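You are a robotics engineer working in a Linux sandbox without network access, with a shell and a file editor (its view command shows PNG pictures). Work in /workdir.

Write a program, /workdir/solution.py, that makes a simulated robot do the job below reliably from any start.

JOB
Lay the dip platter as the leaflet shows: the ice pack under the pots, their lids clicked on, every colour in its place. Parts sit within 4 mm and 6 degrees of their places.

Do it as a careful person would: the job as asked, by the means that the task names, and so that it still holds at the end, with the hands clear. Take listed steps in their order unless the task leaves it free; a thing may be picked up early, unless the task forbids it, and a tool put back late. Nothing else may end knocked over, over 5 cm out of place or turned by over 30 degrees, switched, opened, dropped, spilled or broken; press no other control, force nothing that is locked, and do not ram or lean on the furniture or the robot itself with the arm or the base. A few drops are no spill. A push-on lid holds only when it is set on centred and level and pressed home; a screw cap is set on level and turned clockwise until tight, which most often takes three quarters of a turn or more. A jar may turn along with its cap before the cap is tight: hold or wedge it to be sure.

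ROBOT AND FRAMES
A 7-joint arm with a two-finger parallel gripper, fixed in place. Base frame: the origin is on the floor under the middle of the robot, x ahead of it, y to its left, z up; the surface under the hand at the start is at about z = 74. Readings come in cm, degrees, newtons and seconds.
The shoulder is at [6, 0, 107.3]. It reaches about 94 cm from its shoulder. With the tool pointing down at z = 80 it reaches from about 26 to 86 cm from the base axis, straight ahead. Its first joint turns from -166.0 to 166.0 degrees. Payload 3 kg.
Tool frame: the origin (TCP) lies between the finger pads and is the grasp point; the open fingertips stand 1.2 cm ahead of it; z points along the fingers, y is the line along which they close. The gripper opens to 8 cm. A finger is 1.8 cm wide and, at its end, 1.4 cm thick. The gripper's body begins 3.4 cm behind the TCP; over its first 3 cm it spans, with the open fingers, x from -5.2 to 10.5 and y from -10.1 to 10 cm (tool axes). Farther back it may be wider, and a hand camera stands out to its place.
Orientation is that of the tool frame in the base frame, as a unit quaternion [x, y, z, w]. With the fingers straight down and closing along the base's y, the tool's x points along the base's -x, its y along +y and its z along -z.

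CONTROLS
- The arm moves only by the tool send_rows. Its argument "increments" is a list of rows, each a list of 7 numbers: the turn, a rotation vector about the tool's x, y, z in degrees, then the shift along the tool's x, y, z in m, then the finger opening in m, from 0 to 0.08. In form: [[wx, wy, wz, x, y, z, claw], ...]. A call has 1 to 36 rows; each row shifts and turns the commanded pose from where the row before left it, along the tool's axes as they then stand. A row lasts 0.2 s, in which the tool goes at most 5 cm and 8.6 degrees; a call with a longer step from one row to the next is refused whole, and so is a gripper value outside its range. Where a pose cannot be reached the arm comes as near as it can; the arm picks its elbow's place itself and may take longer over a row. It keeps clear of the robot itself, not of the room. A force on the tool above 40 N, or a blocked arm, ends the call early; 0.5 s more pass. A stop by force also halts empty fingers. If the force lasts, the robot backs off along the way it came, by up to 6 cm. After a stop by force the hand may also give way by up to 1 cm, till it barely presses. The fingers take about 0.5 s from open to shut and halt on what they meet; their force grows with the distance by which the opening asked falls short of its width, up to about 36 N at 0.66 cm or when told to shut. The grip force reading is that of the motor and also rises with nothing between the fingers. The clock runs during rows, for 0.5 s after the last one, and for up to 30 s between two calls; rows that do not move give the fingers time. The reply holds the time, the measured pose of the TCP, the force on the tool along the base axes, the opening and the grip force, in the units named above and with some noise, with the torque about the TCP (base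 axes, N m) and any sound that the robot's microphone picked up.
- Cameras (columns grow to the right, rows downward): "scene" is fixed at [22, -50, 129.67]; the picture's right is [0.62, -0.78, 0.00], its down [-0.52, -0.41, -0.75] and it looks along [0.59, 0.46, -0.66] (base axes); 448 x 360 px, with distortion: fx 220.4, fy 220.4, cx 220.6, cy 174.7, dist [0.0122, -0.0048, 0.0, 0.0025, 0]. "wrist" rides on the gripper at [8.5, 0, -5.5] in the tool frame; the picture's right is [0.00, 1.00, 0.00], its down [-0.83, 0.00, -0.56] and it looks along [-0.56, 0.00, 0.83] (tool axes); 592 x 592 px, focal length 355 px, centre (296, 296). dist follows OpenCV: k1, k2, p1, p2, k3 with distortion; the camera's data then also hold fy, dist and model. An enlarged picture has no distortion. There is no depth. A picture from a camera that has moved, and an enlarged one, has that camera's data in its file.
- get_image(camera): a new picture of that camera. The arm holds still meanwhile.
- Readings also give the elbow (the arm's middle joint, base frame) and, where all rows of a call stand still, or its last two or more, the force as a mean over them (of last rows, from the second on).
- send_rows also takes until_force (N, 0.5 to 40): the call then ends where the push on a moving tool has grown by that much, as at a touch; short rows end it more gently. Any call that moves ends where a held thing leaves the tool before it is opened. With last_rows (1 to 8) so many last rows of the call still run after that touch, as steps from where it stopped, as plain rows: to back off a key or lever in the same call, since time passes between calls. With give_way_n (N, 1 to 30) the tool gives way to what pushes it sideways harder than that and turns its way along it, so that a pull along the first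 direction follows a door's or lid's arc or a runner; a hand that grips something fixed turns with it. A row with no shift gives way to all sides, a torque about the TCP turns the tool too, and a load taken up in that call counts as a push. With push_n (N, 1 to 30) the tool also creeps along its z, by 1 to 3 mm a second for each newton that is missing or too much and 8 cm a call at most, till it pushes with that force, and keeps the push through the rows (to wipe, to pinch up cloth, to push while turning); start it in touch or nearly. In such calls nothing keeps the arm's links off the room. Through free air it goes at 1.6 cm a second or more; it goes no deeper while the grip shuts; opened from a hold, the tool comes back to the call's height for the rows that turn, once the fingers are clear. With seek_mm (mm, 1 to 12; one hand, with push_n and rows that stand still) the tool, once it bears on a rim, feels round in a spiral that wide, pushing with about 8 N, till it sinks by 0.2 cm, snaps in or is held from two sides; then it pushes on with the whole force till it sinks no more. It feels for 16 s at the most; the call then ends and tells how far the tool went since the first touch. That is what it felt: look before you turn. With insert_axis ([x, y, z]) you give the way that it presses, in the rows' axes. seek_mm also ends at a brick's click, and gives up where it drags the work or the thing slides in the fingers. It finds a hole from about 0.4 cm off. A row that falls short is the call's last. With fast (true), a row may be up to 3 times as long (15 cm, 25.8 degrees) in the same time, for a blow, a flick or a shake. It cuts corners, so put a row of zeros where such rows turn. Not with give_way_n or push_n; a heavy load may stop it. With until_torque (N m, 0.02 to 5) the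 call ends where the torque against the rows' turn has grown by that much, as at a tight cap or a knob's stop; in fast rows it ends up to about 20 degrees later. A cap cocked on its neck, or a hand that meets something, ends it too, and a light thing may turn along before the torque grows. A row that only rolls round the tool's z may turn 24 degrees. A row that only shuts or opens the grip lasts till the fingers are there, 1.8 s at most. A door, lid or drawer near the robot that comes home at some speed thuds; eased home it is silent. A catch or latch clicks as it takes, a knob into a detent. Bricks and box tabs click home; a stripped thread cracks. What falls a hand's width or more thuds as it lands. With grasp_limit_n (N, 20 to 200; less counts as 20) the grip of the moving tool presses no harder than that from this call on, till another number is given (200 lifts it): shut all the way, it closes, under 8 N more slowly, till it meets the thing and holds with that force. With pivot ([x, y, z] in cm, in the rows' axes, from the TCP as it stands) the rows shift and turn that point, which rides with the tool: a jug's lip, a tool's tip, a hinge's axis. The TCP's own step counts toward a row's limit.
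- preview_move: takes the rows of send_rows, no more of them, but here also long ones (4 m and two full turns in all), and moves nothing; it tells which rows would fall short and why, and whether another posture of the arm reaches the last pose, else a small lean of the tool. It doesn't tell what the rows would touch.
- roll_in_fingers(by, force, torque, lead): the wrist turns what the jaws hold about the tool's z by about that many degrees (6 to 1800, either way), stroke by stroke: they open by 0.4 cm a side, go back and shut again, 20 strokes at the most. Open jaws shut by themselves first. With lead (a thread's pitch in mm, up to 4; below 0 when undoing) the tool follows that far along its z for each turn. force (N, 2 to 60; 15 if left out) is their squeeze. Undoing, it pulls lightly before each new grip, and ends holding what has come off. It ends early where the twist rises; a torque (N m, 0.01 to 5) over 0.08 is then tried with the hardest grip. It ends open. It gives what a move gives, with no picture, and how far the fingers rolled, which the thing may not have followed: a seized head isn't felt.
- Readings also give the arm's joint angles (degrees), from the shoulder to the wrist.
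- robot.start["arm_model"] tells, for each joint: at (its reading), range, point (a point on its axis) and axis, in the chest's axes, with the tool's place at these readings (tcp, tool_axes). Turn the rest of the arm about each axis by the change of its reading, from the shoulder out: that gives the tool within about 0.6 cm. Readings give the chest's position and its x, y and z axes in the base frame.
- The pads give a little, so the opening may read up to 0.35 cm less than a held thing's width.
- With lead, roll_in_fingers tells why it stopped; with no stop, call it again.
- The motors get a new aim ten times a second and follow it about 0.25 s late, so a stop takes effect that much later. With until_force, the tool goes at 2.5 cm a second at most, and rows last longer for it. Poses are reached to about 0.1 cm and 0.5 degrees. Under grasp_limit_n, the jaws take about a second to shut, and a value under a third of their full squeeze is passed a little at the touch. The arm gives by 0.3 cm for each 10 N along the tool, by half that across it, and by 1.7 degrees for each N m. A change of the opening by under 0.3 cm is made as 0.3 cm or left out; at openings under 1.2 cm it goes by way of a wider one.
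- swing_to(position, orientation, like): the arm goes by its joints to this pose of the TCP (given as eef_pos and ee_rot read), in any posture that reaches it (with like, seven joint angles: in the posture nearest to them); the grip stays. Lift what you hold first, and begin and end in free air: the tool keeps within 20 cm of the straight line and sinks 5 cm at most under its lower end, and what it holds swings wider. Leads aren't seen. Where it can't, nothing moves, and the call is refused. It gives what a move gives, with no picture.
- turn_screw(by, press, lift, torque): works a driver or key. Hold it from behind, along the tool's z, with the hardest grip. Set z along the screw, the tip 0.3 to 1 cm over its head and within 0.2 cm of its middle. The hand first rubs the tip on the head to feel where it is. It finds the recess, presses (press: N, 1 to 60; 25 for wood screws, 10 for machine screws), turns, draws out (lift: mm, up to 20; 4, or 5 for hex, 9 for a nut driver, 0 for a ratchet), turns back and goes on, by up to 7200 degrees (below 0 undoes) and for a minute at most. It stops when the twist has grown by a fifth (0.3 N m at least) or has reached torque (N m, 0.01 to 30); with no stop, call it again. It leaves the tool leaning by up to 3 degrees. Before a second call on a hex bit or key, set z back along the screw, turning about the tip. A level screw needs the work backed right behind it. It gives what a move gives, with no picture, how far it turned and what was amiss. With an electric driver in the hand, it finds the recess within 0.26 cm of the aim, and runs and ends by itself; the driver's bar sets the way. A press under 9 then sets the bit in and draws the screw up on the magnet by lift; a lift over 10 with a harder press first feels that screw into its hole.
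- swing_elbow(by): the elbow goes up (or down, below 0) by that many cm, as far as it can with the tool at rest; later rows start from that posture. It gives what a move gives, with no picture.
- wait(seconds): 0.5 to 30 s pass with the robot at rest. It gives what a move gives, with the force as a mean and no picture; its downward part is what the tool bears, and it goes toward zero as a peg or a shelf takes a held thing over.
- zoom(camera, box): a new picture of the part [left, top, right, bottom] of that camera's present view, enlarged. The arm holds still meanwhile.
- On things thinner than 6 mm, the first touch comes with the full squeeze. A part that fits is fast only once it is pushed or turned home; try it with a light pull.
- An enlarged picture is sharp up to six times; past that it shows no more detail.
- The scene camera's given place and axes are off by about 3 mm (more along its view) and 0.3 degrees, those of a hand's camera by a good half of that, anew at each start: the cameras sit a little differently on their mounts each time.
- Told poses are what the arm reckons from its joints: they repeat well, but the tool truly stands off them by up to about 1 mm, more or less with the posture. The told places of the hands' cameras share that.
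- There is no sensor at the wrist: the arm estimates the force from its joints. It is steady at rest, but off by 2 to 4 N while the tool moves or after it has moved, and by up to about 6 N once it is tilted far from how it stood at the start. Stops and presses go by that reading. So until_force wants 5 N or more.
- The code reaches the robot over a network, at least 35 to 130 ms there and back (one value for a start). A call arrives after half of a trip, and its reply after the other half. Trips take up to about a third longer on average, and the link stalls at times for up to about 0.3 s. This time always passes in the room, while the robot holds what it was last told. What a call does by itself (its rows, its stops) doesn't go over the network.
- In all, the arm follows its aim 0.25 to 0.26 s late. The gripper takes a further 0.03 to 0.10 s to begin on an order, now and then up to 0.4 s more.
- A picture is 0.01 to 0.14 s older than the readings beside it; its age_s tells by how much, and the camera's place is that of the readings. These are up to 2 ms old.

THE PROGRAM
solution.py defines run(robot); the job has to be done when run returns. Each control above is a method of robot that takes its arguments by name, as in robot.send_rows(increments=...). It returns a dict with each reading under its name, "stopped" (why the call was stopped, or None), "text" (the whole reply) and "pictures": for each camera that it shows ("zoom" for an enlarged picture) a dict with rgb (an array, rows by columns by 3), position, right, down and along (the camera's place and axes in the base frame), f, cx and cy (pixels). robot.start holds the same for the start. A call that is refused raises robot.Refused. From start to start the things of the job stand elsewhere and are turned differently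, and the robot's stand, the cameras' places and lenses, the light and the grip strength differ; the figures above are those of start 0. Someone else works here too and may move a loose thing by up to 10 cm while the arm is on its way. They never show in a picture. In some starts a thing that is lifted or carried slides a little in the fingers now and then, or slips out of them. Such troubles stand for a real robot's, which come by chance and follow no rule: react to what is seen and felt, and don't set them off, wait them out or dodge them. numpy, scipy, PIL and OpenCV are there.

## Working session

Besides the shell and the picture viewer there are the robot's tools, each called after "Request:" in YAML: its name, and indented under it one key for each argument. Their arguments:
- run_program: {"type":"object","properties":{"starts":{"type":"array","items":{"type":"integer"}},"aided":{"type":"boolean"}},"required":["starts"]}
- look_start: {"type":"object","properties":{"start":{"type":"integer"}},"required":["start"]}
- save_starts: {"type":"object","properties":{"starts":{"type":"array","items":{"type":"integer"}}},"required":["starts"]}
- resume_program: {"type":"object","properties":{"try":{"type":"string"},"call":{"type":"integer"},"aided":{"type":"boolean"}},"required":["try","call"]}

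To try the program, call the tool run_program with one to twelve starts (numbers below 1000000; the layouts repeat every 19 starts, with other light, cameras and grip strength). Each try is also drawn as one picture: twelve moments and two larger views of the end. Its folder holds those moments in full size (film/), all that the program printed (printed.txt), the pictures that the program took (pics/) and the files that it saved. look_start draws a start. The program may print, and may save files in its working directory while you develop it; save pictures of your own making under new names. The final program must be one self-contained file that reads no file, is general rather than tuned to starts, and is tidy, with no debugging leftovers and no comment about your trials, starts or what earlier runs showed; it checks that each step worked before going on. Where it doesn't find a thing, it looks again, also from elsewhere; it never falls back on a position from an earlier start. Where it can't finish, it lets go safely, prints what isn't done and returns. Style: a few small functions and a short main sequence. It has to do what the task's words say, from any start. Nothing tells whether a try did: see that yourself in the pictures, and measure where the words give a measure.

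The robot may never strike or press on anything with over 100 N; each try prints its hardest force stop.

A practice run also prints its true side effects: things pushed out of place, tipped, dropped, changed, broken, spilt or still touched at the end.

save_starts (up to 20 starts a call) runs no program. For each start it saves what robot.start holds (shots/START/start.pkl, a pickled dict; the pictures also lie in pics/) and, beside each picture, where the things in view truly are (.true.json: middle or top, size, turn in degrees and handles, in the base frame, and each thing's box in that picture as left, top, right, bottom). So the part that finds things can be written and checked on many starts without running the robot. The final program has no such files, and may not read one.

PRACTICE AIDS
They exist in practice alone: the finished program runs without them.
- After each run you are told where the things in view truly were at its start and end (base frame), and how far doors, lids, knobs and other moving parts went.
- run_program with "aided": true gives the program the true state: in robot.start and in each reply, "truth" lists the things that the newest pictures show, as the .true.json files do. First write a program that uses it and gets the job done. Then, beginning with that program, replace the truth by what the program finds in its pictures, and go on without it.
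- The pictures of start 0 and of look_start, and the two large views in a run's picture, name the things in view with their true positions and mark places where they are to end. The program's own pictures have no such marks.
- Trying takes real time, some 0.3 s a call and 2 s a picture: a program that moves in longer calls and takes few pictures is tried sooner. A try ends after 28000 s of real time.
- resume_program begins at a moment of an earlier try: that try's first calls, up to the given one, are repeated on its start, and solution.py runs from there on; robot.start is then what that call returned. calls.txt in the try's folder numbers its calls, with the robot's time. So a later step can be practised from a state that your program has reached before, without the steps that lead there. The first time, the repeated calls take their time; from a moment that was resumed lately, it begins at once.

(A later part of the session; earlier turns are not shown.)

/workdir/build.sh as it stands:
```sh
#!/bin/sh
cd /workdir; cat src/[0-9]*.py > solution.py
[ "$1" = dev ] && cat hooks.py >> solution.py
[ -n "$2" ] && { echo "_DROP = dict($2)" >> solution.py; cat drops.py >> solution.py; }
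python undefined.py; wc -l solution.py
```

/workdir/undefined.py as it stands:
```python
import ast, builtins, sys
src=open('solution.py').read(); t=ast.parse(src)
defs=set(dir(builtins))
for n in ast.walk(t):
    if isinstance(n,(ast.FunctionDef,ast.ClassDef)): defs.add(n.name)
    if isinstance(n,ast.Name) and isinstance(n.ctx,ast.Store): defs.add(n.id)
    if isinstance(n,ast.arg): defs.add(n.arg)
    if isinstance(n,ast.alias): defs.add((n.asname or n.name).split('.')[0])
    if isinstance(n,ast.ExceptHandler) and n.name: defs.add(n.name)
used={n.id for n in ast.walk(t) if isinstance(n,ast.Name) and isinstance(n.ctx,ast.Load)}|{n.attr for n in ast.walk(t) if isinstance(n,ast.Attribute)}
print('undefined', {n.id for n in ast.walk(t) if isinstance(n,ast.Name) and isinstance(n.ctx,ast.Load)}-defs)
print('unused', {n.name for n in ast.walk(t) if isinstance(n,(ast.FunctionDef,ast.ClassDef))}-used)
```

```bash
cd /workdir && ./build.sh && wc -l solution.py && ls runs | tail -8 && sed -n 1,330p solution.py
```

```text
undefined set()
unused {'__init__', 'run'}
1628 solution.py
1628 solution.py
032_start59
032_start60
032_start61
032_start62
033_start64
033_start66
033_start68
033_start69
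"""Lays the dip platter in the order and the colours that its leaflet shows."""
from collections import namedtuple
from contextlib import suppress
from copy import copy
from dataclasses import dataclass, field
from functools import cached_property, lru_cache
from itertools import permutations, product

import cv2
import numpy as np
from numpy.linalg import inv, norm
from scipy.spatial.transform import Rotation


# ---------------------------------------------------------------- poses (4 x 4, cm, degrees)

EX, EY, EZ = np.eye(3)
DOWN = np.diag([-1.0, 1.0, -1.0])


def pose(place=(0, 0, 0), axes=np.eye(3)):
    return np.block([[axes, np.reshape(place, (3, 1))], [np.zeros(3), 1.0]])


def turn(vector):
    return Rotation.from_rotvec(np.radians(vector)).as_matrix()


def flat(x=0.0, y=0.0, z=0.0, yaw=0.0):
    return pose((x, y, z), turn(yaw * EZ))


def carry(m, points):
    return np.asarray(points, float) @ m[:3, :3].T + m[:3, 3]


def shifted(m, by):
    return pose(m[:3, 3] + by, m[:3, :3])


def nudged(m, step):
    """The pose shifted by step[:3] and turned about its origin by the rotation vector step[3:]."""
    return pose(m[:3, 3] + step[:3], turn(step[3:]) @ m[:3, :3])


def between(a, b):
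    """The step that nudges pose a to pose b."""
    return np.append(b[:3, 3] - a[:3, 3], np.degrees(Rotation.from_matrix(b[:3, :3] @ a[:3, :3].T).as_rotvec()))


def gap(a, b):
    """How far two poses are apart, in cm and in degrees."""
    return norm(between(a, b).reshape(2, 3), axis=1)


def yaw_of(m):
    return np.degrees(np.arctan2(m[1, 0] - m[0, 1], m[0, 0] + m[1, 1]))


def unit(v):
    return v / np.maximum(norm(v, axis=-1, keepdims=True), 1e-9)


def dot(a, b):
    return np.einsum("...i,...i", a, b)


def circle(count, start=0.0):
    angles = np.radians(start + np.arange(count) * 360 / count)
    return np.column_stack([np.cos(angles), np.sin(angles), 0 * angles])


def grid(a, b, counts):
    return np.stack(np.meshgrid(*map(np.linspace, a, b, counts)), -1).reshape(-1, 3)


def shell(a, b, spacing):
    """Points all over the faces of a block."""
    counts = (np.abs(np.subtract(b, a)) / spacing + 2).astype(int)
    return np.vstack([grid(a, b, np.where(axis, 2, counts)) for axis in np.eye(3)])


# ---------------------------------------------------------------- wire models

class Shape:
    """A thing's edges and colours as they show in a picture, and the solids that it fills."""

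    def __init__(self, grain=0.2, plain=False):
        self.grain, self.plain = grain, plain      # plain: of one colour right up to its outline
        self.edges = np.zeros((0, 14))        # point, way, two face normals, rounding, shows as a crease
        self.skin = np.zeros((0, 7))          # point, normal, colour
        self.surface = np.zeros((0, 3))
        self.boxes, self.drums = [], []

    def add_edges(self, points, ways, face_a, face_b, rounding=0.0, crease=True):
        columns = np.broadcast_arrays(points, ways, face_a, face_b)
        self.edges = np.vstack([self.edges, np.hstack([*columns, np.tile([rounding, crease], (len(points), 1))])])
        return self

    def line(self, a, b, face_a=EZ, face_b=EZ, rounding=0.0, spacing=0.5, crease=True):
        way = np.subtract(b, a)
        count = max(2, int(norm(way) / spacing + 0.4))
        points = a + np.outer((np.arange(count) + 1) / (count + 1), way)
        return self.add_edges(points - rounding * (face_a + face_b), unit(way), face_a, face_b, rounding, crease)

    def ring(self, centre, radius, up=1, out=1):
        radial = circle(max(16, int(14 * radius)))
        return self.add_edges(centre + radius * radial, np.cross(EZ, radial), up * EZ, out * radial)

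    def box(self, a, b, edges="", rounding=0.0, spacing=0.5):
        """A block between two corners; edges names those that show: t(op), u(pright), b(ottom)."""
        low, high = np.minimum(a, b), np.maximum(a, b)
        self.boxes.append((low + 0.3 * rounding, high - 0.3 * rounding))
        self.surface = np.vstack([self.surface, shell(low, high, self.grain)])
        for (way, u, v), s, t in product([(EX, EY, EZ), (EY, EX, EZ), (EZ, EX, EY)], (-1, 1), (-1, 1)):
            if ("u" if way[2] else "t" if t > 0 else "b") in edges:
                start = np.where(s * u + t * v > 0, high, low)
                self.line(start, start + way * (high - low), s * u, t * v, rounding, spacing)
        return self

    def drum(self, x, y, low, high, radius, shows=True):
        self.drums.append((x, y, low, high, radius))
        out, arc, z = shell((0, 0, low), (radius, 2 * np.pi * radius, high), self.grain).T
        self.surface = np.vstack([self.surface, np.c_[x + out * np.cos(arc / radius), y + out * np.sin(arc / radius), z]])
        for u, v in product((-EX, EX), (-EY, EY)) if shows else ():
            corner = (x, y, 0) + radius * (u + v)
            self.line(corner + low * EZ, corner + high * EZ, u, v, radius, 0.35, crease=False)
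        return self

    def paint(self, colour, points, normals=(0, 0, 0)):
        columns = np.broadcast_arrays(points, normals)
        self.skin = np.vstack([self.skin, np.hstack([*columns, np.full((len(points), 1), list(COLOURS).index(colour))])])
        return self

    @cached_property
    def halo(self):
        """Points around the shape, painted like it."""
        corners = grid(self.surface.min(0) - 1.2, self.surface.max(0) + 1.2, (2, 2, 2))
        return np.column_stack([corners, 0 * corners, np.full(8, self.skin[0, 6])])

    def outline(self, eye, chosen=slice(None)):
        """Points on the edges as seen from eye (or from many), the edges' ways, which of them show,
        and for those that bound the thing, the way out of it."""
        points, ways, face_a, face_b, rounding, crease = np.hsplit(self.edges[chosen], [3, 6, 9, 12, 13])
        sight = eye[..., None, :] - points
        see_a, see_b = dot(sight, face_a) > 0, dot(sight, face_b) > 0
        across = np.cross(ways, sight)
        near = np.minimum(rounding / norm(across, axis=-1, keepdims=True), 1)
        across = unit(across)
        tangent = across * np.sign(dot(across, face_a + face_b))[..., None] * np.sqrt(1 - near ** 2)
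        bulge = np.where((see_a & see_b)[..., None], unit(face_a + face_b), tangent + near * np.cross(across, ways))
        rim = see_a ^ see_b
        return points + rounding * bulge, ways, rim | (see_a & (crease[:, 0] > 0)), tangent * rim[..., None]

    def hides(self, eye, points, margin):
        """Which points lie behind the solids, grown by margin."""
        sight = eye - points + 1e-9
        hidden = np.zeros(len(points), bool)
        for low, high in self.boxes:
            a, b = (low - margin - points) / sight, (high + margin - points) / sight
            hidden |= np.maximum(np.minimum(a, b).max(1), 0) < np.minimum(np.maximum(a, b).min(1), 1)
        for x, y, low, high, radius in self.drums:
            a, b = (low - margin - points[:, 2]) / sight[:, 2], (high + margin - points[:, 2]) / sight[:, 2]
            first, last = np.maximum(np.minimum(a, b), 0), np.minimum(np.maximum(a, b), 1)
            off, way = points[:, :2] - (x, y), sight[:, :2]
            nearest = np.clip(-dot(off, way) / dot(way, way), first, last)
            hidden |= (first < last) & (norm(off + nearest[:, None] * way, axis=1) < radius + margin)
        return hidden


# ---------------------------------------------------------------- what the things look like

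COLOURS = {  # hue, how far off it may be, least and most saturation, least brightness
    "slate": (205, 180, 0.0, 0.22, 60), "wood": (34, 9, 0.28, 0.8, 50), "white": (0, 180, 0.0, 0.16, 165),
    "clear": (0, 180, 0.0, 0.25, 165), "sky": (202, 12, 0.33, 1.0, 150), "blue": (226, 17, 0.22, 1.0, 30),
    "green": (138, 22, 0.22, 1.0, 30), "red": (1, 11, 0.4, 1.0, 50), "cream": (48, 22, 0.07, 0.32, 170),
    "herb": (73, 14, 0.17, 0.45, 120), "salmon": (22, 8, 0.38, 0.68, 150), "orange": (20, 6, 0.5, 1.0, 65),
    "lime": (98, 32, 0.22, 0.8, 40), "ivory": (42, 38, 0.03, 0.27, 95), "yellow": (52, 10, 0.38, 1.0, 130),
    "beige": (28, 14, 0.1, 0.46, 70),
}
BOARD_GREY = np.array([136, 141, 145])
SLOTS = 5.28 * (np.arange(4) - 1.5)
SOCKETS, RACKS, RAILS = [(0.5, -42), (8, -42)], list(product((-11.6, -7.6), (24, 37))), (18.5, 42.4)    # stands on the boards
DRAWING, DRAWING_SCALE = np.array([4.7, -10.15, 0]), 0.35       # the view from above on the leaflet


@lru_cache(None)
def fingers_shape(opening):
    """The fingers, in the tool's frame."""
    shape = Shape(0.3)
    steps = [(0, 1.47, 1.2, 0.1), (0, 1.62, 0.1, -0.5), (0.7, 2.05, -0.5, -1.3), (0.9, 2.4, -1.3, -1.9), (0.9, 2.75, -1.9, -3.4)]
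    for side, (inner, outer, a, b) in product((-1, 1), steps):
        shape.box((-0.92, side * (opening / 2 + inner), a), (0.92, side * (opening / 2 + outer), b))
    return shape


@lru_cache(None)
def palm_shape():
    """The gripper's body, the camera, the wrist and all places where the forearm's end may be, in the tool's frame."""
    shape = Shape(0.8).box((-2.3, -10.1, -3.4), (2.3, 10.1, -10)).drum(0, 0, -16, -9, 5.5, False)
    shape.surface = np.vstack([shape.surface, *(radius * circle(60) - back * EZ for radius, back in [(9.5, 15.2), (13.4, 16.8), (15, 20.7)])])
    return shape.box((0, -2, -4.7), (10.9, 2, -9)).box((-5.2, -3.2, -5), (0, 3.2, -9))


def finger_edges(opening):
    shape = Shape()
    pad_top, pad_far, pad_inner, pad_tip = (0.88, 0.92, -0.53), (-0.9, 0.82, -0.515), (-0.96, 0.02, -0.45), (0.75, 0.97, 1.09)
    tip, heel, bend = (0.755, 1.447, 1.07), (0.70, 1.635, -0.435), (0.95, 2.54, -2.17)
    lines = [(pad_top, pad_far), (pad_far, pad_inner), (pad_top, pad_tip), (tip, heel), (heel, bend),
             (pad_far, (-0.85, 1.53, -1.9)), (tip, (0.75, 0.2, 1.09))]
    for side, ends in product((-1, 1), lines):
        a, b = (np.add(ends, (0, opening / 2, 0)) * (1, side, 1))
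        shape.line(a, b, EX, EX, spacing=0.15)
    return shape


def boards_shape():
    shape = Shape()
    for side in (-1, 1):
        a, b = np.array([(-13.9, 16.63 * side, 0), (11.8, 44.33 * side, 0.8)])
        shape.box(a, b).box(a, b - 0.08 * EZ, "t", spacing=1.2).paint("slate", grid(a + (1, side, 0.8), b - (1, side, 0), (4, 3, 1)))
    for x, y in SOCKETS:
        shape.drum(x, y, 0.8, 3.0, 1.1, False)
    for y in RAILS:
        shape.box((4.1, y - 0.5, 0.8), (10.8, y + 0.5, 1.8))
    for (x, y), side, end in product(RACKS, (-1, 1), (-1, 1)):
        shape.box((x + 0.3 * side, y + 3.0 * end, 0.8), (x + 0.6 * side, y + 3.8 * end, 1.5))
    return shape.paint("wood", grid((-16.5, -42, 0), (-16.5, 42, 0), (1, 10, 1))).paint("wood", grid((-8, -12, 0), (8, 12, 0), (3, 2, 1)))


def leaflet_shape():
    """The sheet: x runs up it, z stands out of it."""
    shape = Shape().box((0, -21.3, -0.2), (30.1, 21.3, 0), "t", spacing=1.2)
    corners = DRAWING + DRAWING_SCALE * np.array([(-10, -14, 0), (-10, 14, 0), (10, 14, 0), (10, -14, 0)])
    for a, b in zip(corners, np.roll(corners, 1, 0)):
        shape.line(a, b)
    return shape.paint("white", grid((0.5, -20, 0), (29, 20, 0), (2, 8, 1))).paint("white", grid((3, -2, 0), (7, 2, 0), (2, 2, 1)))


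def platter_shape():
    shape = Shape().box((-10, -14, 0), (10, 14, 0.75)).paint("wood", grid((-9.6, -13.6, 2), (9.6, 13.6, 2), (2, 6, 1)))
    for x, high in (-10, 2.4), (0, 4.8), (9.2, 4.8):
        shape.box((x, -14, 0), (x + 0.8, 14, high), "t", 0.1)
    for side in (-1, 1):
        shape.box((-9.2, 13.2 * side, 0), (0, 14 * side, 2.4), "t", 0.1).box((0.8, 13.2 * side, 0), (9.2, 14 * side, 4.8), "t", 0.1)
        shape.box((0.8, 11.3 * side, 0), (9.2, 13.2 * side, 3.95)).line((0.8, 11.3 * side, 4), (9.2, 11.3 * side, 4), EZ, -side * EY, 0.1)
        for x in 0.8, 8.1:
            shape.box((x, 7 * side, 0), (x + 1.1, 11.3 * side, 1.6), "t", 0.05)
        for x, y in product((-9.2, -0.6), SLOTS):
            shape.box((x, y + 0.38 * side, 0.8), (x + 0.6, y + 0.62 * side, 2.4), "t", spacing=0.25)
    return shape


def ice_shape():
    return Shape(plain=True).box((-2.77, -10.97, 0), (2.77, 10.97, 1.77), "tub", 0.3).paint("sky", grid((-2, -10, 0.9), (2, 10, 0.9), (2, 8, 1)))


def holder_shape():
    shape = Shape().box((-4.05, -13.05, 0), (4.05, 13.05, 0.45), "t").paint("white", grid((-3.3, -12, 0.4), (3.3, 12, 0.4), (2, 8, 1)))
    for y in -8.8, 0, 8.8:
        shape.ring((0, y, 0.45), 2.53, out=-1)
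    for y in -4.4, 4.4:
        shape.drum(0, y, 0.45, 2.8, 0.9).ring((0, y, 2.8), 0.9)
    return shape


def pot_shape(colour, dip):
    shape = Shape().drum(0, 0, 0, 5.15, 2.38).ring(5.12 * EZ, 2.38).ring(5.12 * EZ, 2.13, out=-1).ring(0.08 * EZ, 2.36, up=-1)
    return shape.paint(colour, 2.3 * circle(12) + 3.8 * EZ, circle(12)).paint(dip, 0.9 * circle(5) + 4.6 * EZ, EZ)


def lid_shape():
    shape = Shape().drum(0, 0, 0, 1.35, 2.74).ring(1.3 * EZ, 2.74).ring(0.93 * EZ, 2.74).ring(0.1 * EZ, 2.73, up=-1)
    return shape.paint("clear", 2 * circle(10) + EZ)


def spoon_shape():
    shape = Shape().drum(0, 0, 0, 7.6, 0.44).paint("wood", grid((0, 0, 3), (0, 0, 10.5), (1, 1, 10)))
    rim = circle(20)[:, [2, 0, 1]] * (1, 1.2, 1.8) + (-0.3, 0, 9.4)
    for a, b in zip(rim, np.roll(rim, 1, 0)):
        shape.line(a, b, -EX, unit(np.cross(b - a, -EX)))
    return shape.box((-0.2, -0.8, 8.1), (0.35, 0.8, 10.7))


def divider_shape():
    shape = Shape().box((-0.2, -4.45, 0), (0.2, 4.45, 2.8), "tub", 0.04)
    for end, (z, face) in product((-EY, EY), [(0, -EZ), (2.8, EZ)]):
        shape.line(4.45 * end + (-0.12, 0, z), 4.45 * end + (0.12, 0, z), end, face, 0.04, 0.04)
    for face in -EX, EX:
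        shape.paint("white", grid((0, -4.1, 0.1), (0, 4.1, 2.7), (1, 6, 3)) + 0.1 * face, face)
    return shape.paint("white", grid((0, -4.1, 0), (0, 4.1, 2.8), (1, 4, 2)), np.tile([-EZ, EZ], (4, 1)))


def bundle_shape(colour):
    shape = Shape(plain=True).box((-3.5, -1.7, 1.25), (3.5, 1.7, 2.2), rounding=0.2).box((-3.5, -1.15, 0.3), (3.5, 1.15, 3.15))
    middle, radial = 1.72 * EZ, circle(20)[:, [2, 0, 1]]
    for u, v in product((-EY, EY), (-EZ, EZ)):
        corner = middle + 1.72 * (u + v)
        shape.line(corner - 3.5 * EX, corner + 3.5 * EX, u, v, 1.72, 0.35, crease=False)
    for x, face in (-3.5, -EX), (3.5, EX), (-0.06, radial), (0, radial), (0.06, radial):       # the ends and the band
        shape.add_edges(middle + 1.72 * radial + x * EX, np.cross(EX, radial), radial, face)
    return shape.paint(colour, grid((-2.9, -0.9, 1.72), (2.9, 0.9, 1.72), (6, 2, 1)))


# ---------------------------------------------------------------- how the things lie and are held

HALF_TURNS, ALL_TURNS = [flat(), flat(yaw=180)], [flat(yaw=yaw) for yaw in range(0, 360, 15)]

# A point between the pads, the line they close along, the width there, the drawback, and how much deeper one pad has to reach.
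Grip = namedtuple("Grip", "core line width drawback offset", defaults=[0.0])


@dataclass(eq=False)
class Kind:
    grips: tuple = ()
    twins: tuple = (flat(),)    # the turns that leave it as it was
    rests: tuple = (flat(),)    # how it can lie on level ground
    stands: tuple = (flat(),)   # how it may be put down there
    seats: tuple = ()           # where the boards have a stand for it
    ends: tuple = ()            # where the fingertips can bear on it, if not on its middle
    wobble: float = 8.0         # how far it may lean where it is found, in degrees
    short: float = 0.45         # how far short of its place it may be let go
    room: float = None          # how far off its place it may lie, if that place does not hold it
    drop: float = 0.0           # how far it has to slide in by itself, where the fingers can't follow
    squeeze: float = 32.0       # how hard it is gripped, in newtons
    rolls: bool = False         # about its x
    clicks: bool = False
    from_front: bool = False    # whether it is carried low along the platter's front, not over the pots
    feels: bool = False         # whether it can feel its way in, like a round peg
```

Request:
run_program:
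  starts: [100,101,102,103]

```text
start 100: the program ran to its end; ended at 1147 s after 692 calls; force stops 0; side effects: none; picture: runs/034_start100/film.png
truly, at the start (base frame, cm): bamboo platter middle [68.1, 10.5, 76.4], turned -90.0 degrees; ice pack middle [66.7, 41.0, 75.7], turned -90.0 degrees; pot holder middle [75.5, 41.0, 77.2], turned -90.0 degrees; blue dip pot middle [77.0, -7.7, 77.4], turned 96.0 degrees; green dip pot middle [75.9, -17.5, 77.4], turned -90.0 degrees; red dip pot middle [81.2, -24.5, 77.2], turned 143.0 degrees; dip spoon middle [76.1, -31.5, 80.4], turned -90.0 degrees; dip spoon middle [68.6, -31.5, 80.4], turned -90.0 degrees; white divider middle [60.5, 47.5, 76.2], turned -90.0 degrees; white divider middle [60.5, 34.5, 76.2], turned -90.0 degrees; white divider middle [56.5, 47.5, 76.2], turned -90.0 degrees; white divider middle [56.5, 34.5, 76.2], turned -90.0 degrees; carrot bundle middle [45.2, -19.1, 75.7], turned 132.0 degrees; cucumber bundle middle [58.7, -31.0, 76.5], turned -90.0 degrees; red pepper bundle middle [58.7, -14.5, 76.5], turned -90.0 degrees; white radish bundle middle [58.7, -9.0, 76.5], turned -90.0 degrees
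truly, at the end (base frame, cm): bamboo platter middle [68.1, 10.5, 76.4], turned -90.0 degrees; ice pack middle [73.1, 10.5, 75.7], turned -90.0 degrees; pot holder middle [73.3, 10.6, 79.4], turned -90.0 degrees; blue dip pot middle [73.2, 10.7, 79.2], turned -159.0 degrees; green dip pot middle [73.2, 19.4, 79.2], turned -80.0 degrees; red dip pot middle [73.2, 1.7, 79.2], turned -157.0 degrees; dip spoon middle [73.3, 15.0, 82.2], turned -90.0 degrees; dip spoon middle [73.3, 6.1, 82.2], turned -90.0 degrees; white divider middle [63.5, 13.2, 76.2], turned 180.0 degrees; white divider middle [63.4, 18.5, 76.2], turned 180.0 degrees; white divider middle [63.4, 2.6, 76.2], turned -180.0 degrees; white divider middle [63.4, 7.8, 76.2], turned 180.0 degrees; carrot bundle middle [63.5, 21.1, 76.5], turned 90.0 degrees; cucumber bundle middle [63.6, 15.8, 76.5], turned -90.0 degrees; red pepper bundle middle [63.4, 10.5, 76.5], turned -90.0 degrees; white radish bundle middle [63.4, 5.2, 76.6], turned -90.0 degrees
lid: the fingers met something
The platter is laid.

start 101: the program ran to its end; ended at 1222 s after 732 calls; force stops 0; side effects: none; picture: runs/034_start101/film.png
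truly, at the start (base frame, cm): bamboo platter middle [68.1, 0.5, 76.4], turned -90.0 degrees; ice pack middle [66.7, 31.0, 75.7], turned -90.0 degrees; pot holder middle [75.5, 31.0, 77.2], turned -90.0 degrees; blue dip pot middle [75.9, -20.0, 77.4], turned -90.0 degrees; green dip pot middle [75.9, -27.5, 77.4], turned -90.0 degrees; red dip pot middle [81.4, -35.0, 77.1], turned 166.0 degrees; dip spoon middle [76.1, -41.5, 80.4], turned -90.0 degrees; dip spoon middle [68.6, -41.5, 80.4], turned -90.0 degrees; white divider middle [60.5, 37.5, 76.2], turned -90.0 degrees; white divider middle [60.5, 24.5, 76.2], turned -90.0 degrees; white divider middle [56.5, 37.5, 76.2], turned -90.0 degrees; white divider middle [56.5, 24.5, 76.2], turned -90.0 degrees; carrot bundle middle [58.7, -30.0, 76.5], turned -90.0 degrees; cucumber bundle middle [56.3, -41.6, 76.5], turned 111.0 degrees; red pepper bundle middle [58.7, -24.5, 76.5], turned -90.0 degrees; white radish bundle middle [58.7, -19.0, 76.5], turned -90.0 degrees
truly, at the end (base frame, cm): bamboo platter middle [68.1, 0.5, 76.4], turned -90.0 degrees; ice pack middle [73.1, 0.5, 75.7], turned -90.0 degrees; pot holder middle [73.1, 0.4, 79.4], turned -90.0 degrees; blue dip pot middle [73.1, 0.4, 79.2], turned -69.0 degrees; green dip pot middle [72.9, 9.1, 79.2], turned -60.0 degrees; red dip pot middle [73.2, -8.4, 79.2], turned -141.0 degrees; dip spoon middle [73.1, -4.0, 82.2], turned -89.0 degrees; dip spoon middle [73.1, 4.7, 82.2], turned -90.0 degrees; white divider middle [63.5, 8.5, 76.2], turned -180.0 degrees; white divider middle [63.4, 3.1, 76.2], turned 180.0 degrees; white divider middle [63.5, -2.2, 76.2], turned 180.0 degrees; white divider middle [63.4, -7.4, 76.2], turned -180.0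 degrees; carrot bundle middle [63.6, 11.0, 76.6], turned -90.0 degrees; cucumber bundle middle [63.5, 5.8, 76.5], turned 90.0 degrees; red pepper bundle middle [63.4, 0.4, 76.5], turned -90.0 degrees; white radish bundle middle [63.4, -4.8, 76.6], turned -90.0 degrees
green pot: the fingers met something
cucumber bundle: it slipped out of the fingers
carrot bundle: it slipped out of the fingers
The platter is laid.

start 102: the program ran to its end; ended at 986 s after 636 calls; force stops 0; side effects: none; picture: runs/034_start102/film.png
truly, at the start (base frame, cm): bamboo platter middle [68.1, 15.5, 76.4], turned -90.0 degrees; ice pack middle [66.7, 46.0, 75.7], turned -90.0 degrees; pot holder middle [75.5, 46.0, 77.2], turned -90.0 degrees; blue dip pot middle [78.0, -5.6, 77.4], turned 99.0 degrees; green dip pot middle [75.9, -12.5, 77.4], turned -90.0 degrees; red dip pot middle [78.8, -20.3, 77.4], turned -10.0 degrees; dip spoon middle [76.1, -26.5, 80.4], turned -90.0 degrees; dip spoon middle [68.6, -26.5, 80.4], turned -90.0 degrees; white divider middle [60.5, 52.5, 76.2], turned -90.0 degrees; white divider middle [60.5, 39.5, 76.2], turned -90.0 degrees; white divider middle [56.5, 52.5, 76.2], turned -90.0 degrees; white divider middle [56.5, 39.5, 76.2], turned -90.0 degrees; carrot bundle middle [58.7, -15.0, 76.5], turned -90.0 degrees; cucumber bundle middle [44.0, -16.0, 75.7], turned -130.0 degrees; red pepper bundle middle [58.7, -9.5, 76.5], turned -90.0 degrees; white radish bundle middle [58.7, -4.0, 76.5], turned -90.0 degrees
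truly, at the end (base frame, cm): bamboo platter middle [68.3, 15.5, 76.4], turned -90.0 degrees; ice pack middle [73.3, 15.5, 75.7], turned -89.0 degrees; pot holder middle [73.4, 15.7, 79.4], turned -90.0 degrees; blue dip pot middle [73.5, 15.6, 79.2], turned 105.0 degrees; green dip pot middle [73.3, 24.5, 79.2], turned -79.0 degrees; red dip pot middle [73.5, 7.0, 79.2], turned 41.0 degrees; dip spoon middle [73.4, 11.3, 82.2], turned -91.0 degrees; dip spoon middle [73.5, 20.2, 82.2], turned -90.0 degrees; white divider middle [63.6, 23.5, 76.2], turned -180.0 degrees; white divider middle [63.6, 18.2, 76.2], turned -180.0 degrees; white divider middle [63.6, 12.9, 76.2], turned 180.0 degrees; white divider middle [63.6, 7.6, 76.2], turned -180.0 degrees; carrot bundle middle [63.7, 26.1, 76.5], turned -90.0 degrees; cucumber bundle middle [63.7, 20.8, 76.5], turned -90.0 degrees; red pepper bundle middle [63.5, 15.5, 76.5], turned 90.0 degrees; white radish bundle middle [63.7, 10.2, 76.5], turned -90.0 degrees
pepper bundle: it slipped out of the fingers
The platter is laid.

start 103: the program ran to its end; ended at 3630 s after 1715 calls; force stops 0; side effects: dip spoon1 on the floor; picture: runs/034_start103/film.png
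truly, at the start (base frame, cm): bamboo platter middle [47.8, 55.6, 76.4], turned -45.0 degrees; ice pack middle [25.2, 76.2, 75.7], turned -45.0 degrees; pot holder middle [31.5, 82.4, 77.2], turned -45.0 degrees; blue dip pot middle [69.2, 47.4, 77.4], turned -39.0 degrees; green dip pot middle [73.1, 41.3, 77.4], turned -45.0 degrees; red dip pot middle [81.8, 40.3, 77.1], turned -38.0 degrees; dip spoon middle [83.2, 31.5, 80.4], turned -45.0 degrees; dip spoon middle [77.9, 26.2, 80.4], turned -45.0 degrees; white divider middle [16.3, 76.4, 76.2], turned -45.0 degrees; white divider middle [25.5, 67.2, 76.2], turned -45.0 degrees; white divider middle [13.4, 73.5, 76.2], turned -45.0 degrees; white divider middle [22.6, 64.3, 76.2], turned -45.0 degrees; carrot bundle middle [62.7, 27.4, 76.5], turned -45.0 degrees; cucumber bundle middle [66.4, 19.9, 76.5], turned 43.0 degrees; red pepper bundle middle [58.8, 31.3, 76.5], turned -45.0 degrees; white radish bundle middle [54.9, 35.1, 76.5], turned -45.0 degrees
truly, at the end (base frame, cm): bamboo platter middle [47.8, 55.6, 76.4], turned -45.0 degrees; ice pack middle [51.4, 59.2, 75.7], turned -45.0 degrees; pot holder middle [51.6, 59.1, 79.4], turned -45.0 degrees; blue dip pot middle [51.8, 59.1, 79.2], turned -11.0 degrees; green dip pot middle [45.5, 65.3, 79.2], turned -10.0 degrees; red dip pot middle [57.8, 53.0, 79.2], turned 97.0 degrees; dip spoon middle [81.3, 15.6, 0.5], turned -87.0 degrees; white divider middle [16.3, 76.4, 76.2], turned -45.0 degrees; white divider middle [25.5, 67.2, 76.2], turned -45.0 degrees; white divider middle [13.4, 73.5, 76.2], turned -45.0 degrees; white divider middle [22.6, 64.3, 76.2], turned -45.0 degrees; carrot bundle middle [62.7, 27.4, 76.6], turned -45.0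 degrees; cucumber bundle middle [66.4, 19.9, 76.6], turned 43.0 degrees; red pepper bundle middle [58.8, 31.3, 76.6], turned -45.0 degrees; white radish bundle middle [54.9, 35.1, 76.6], turned -45.0 degrees; baby corn bundle middle [62.3, 12.6, 75.7], turned 54.0 degrees
green pot: the fingers met something
spoon: the arm fell short
spoon: it is not where it was
spoon: it is not where it was
spoon: the fingers did not close on it
spoon: the fingers did not close on it
Not finished: the spoon is lost. Not laid: spoon, divider, divider, divider, divider, carrot bundle, cucumber bundle, pepper bundle, radish bundle, corn bundle.
```

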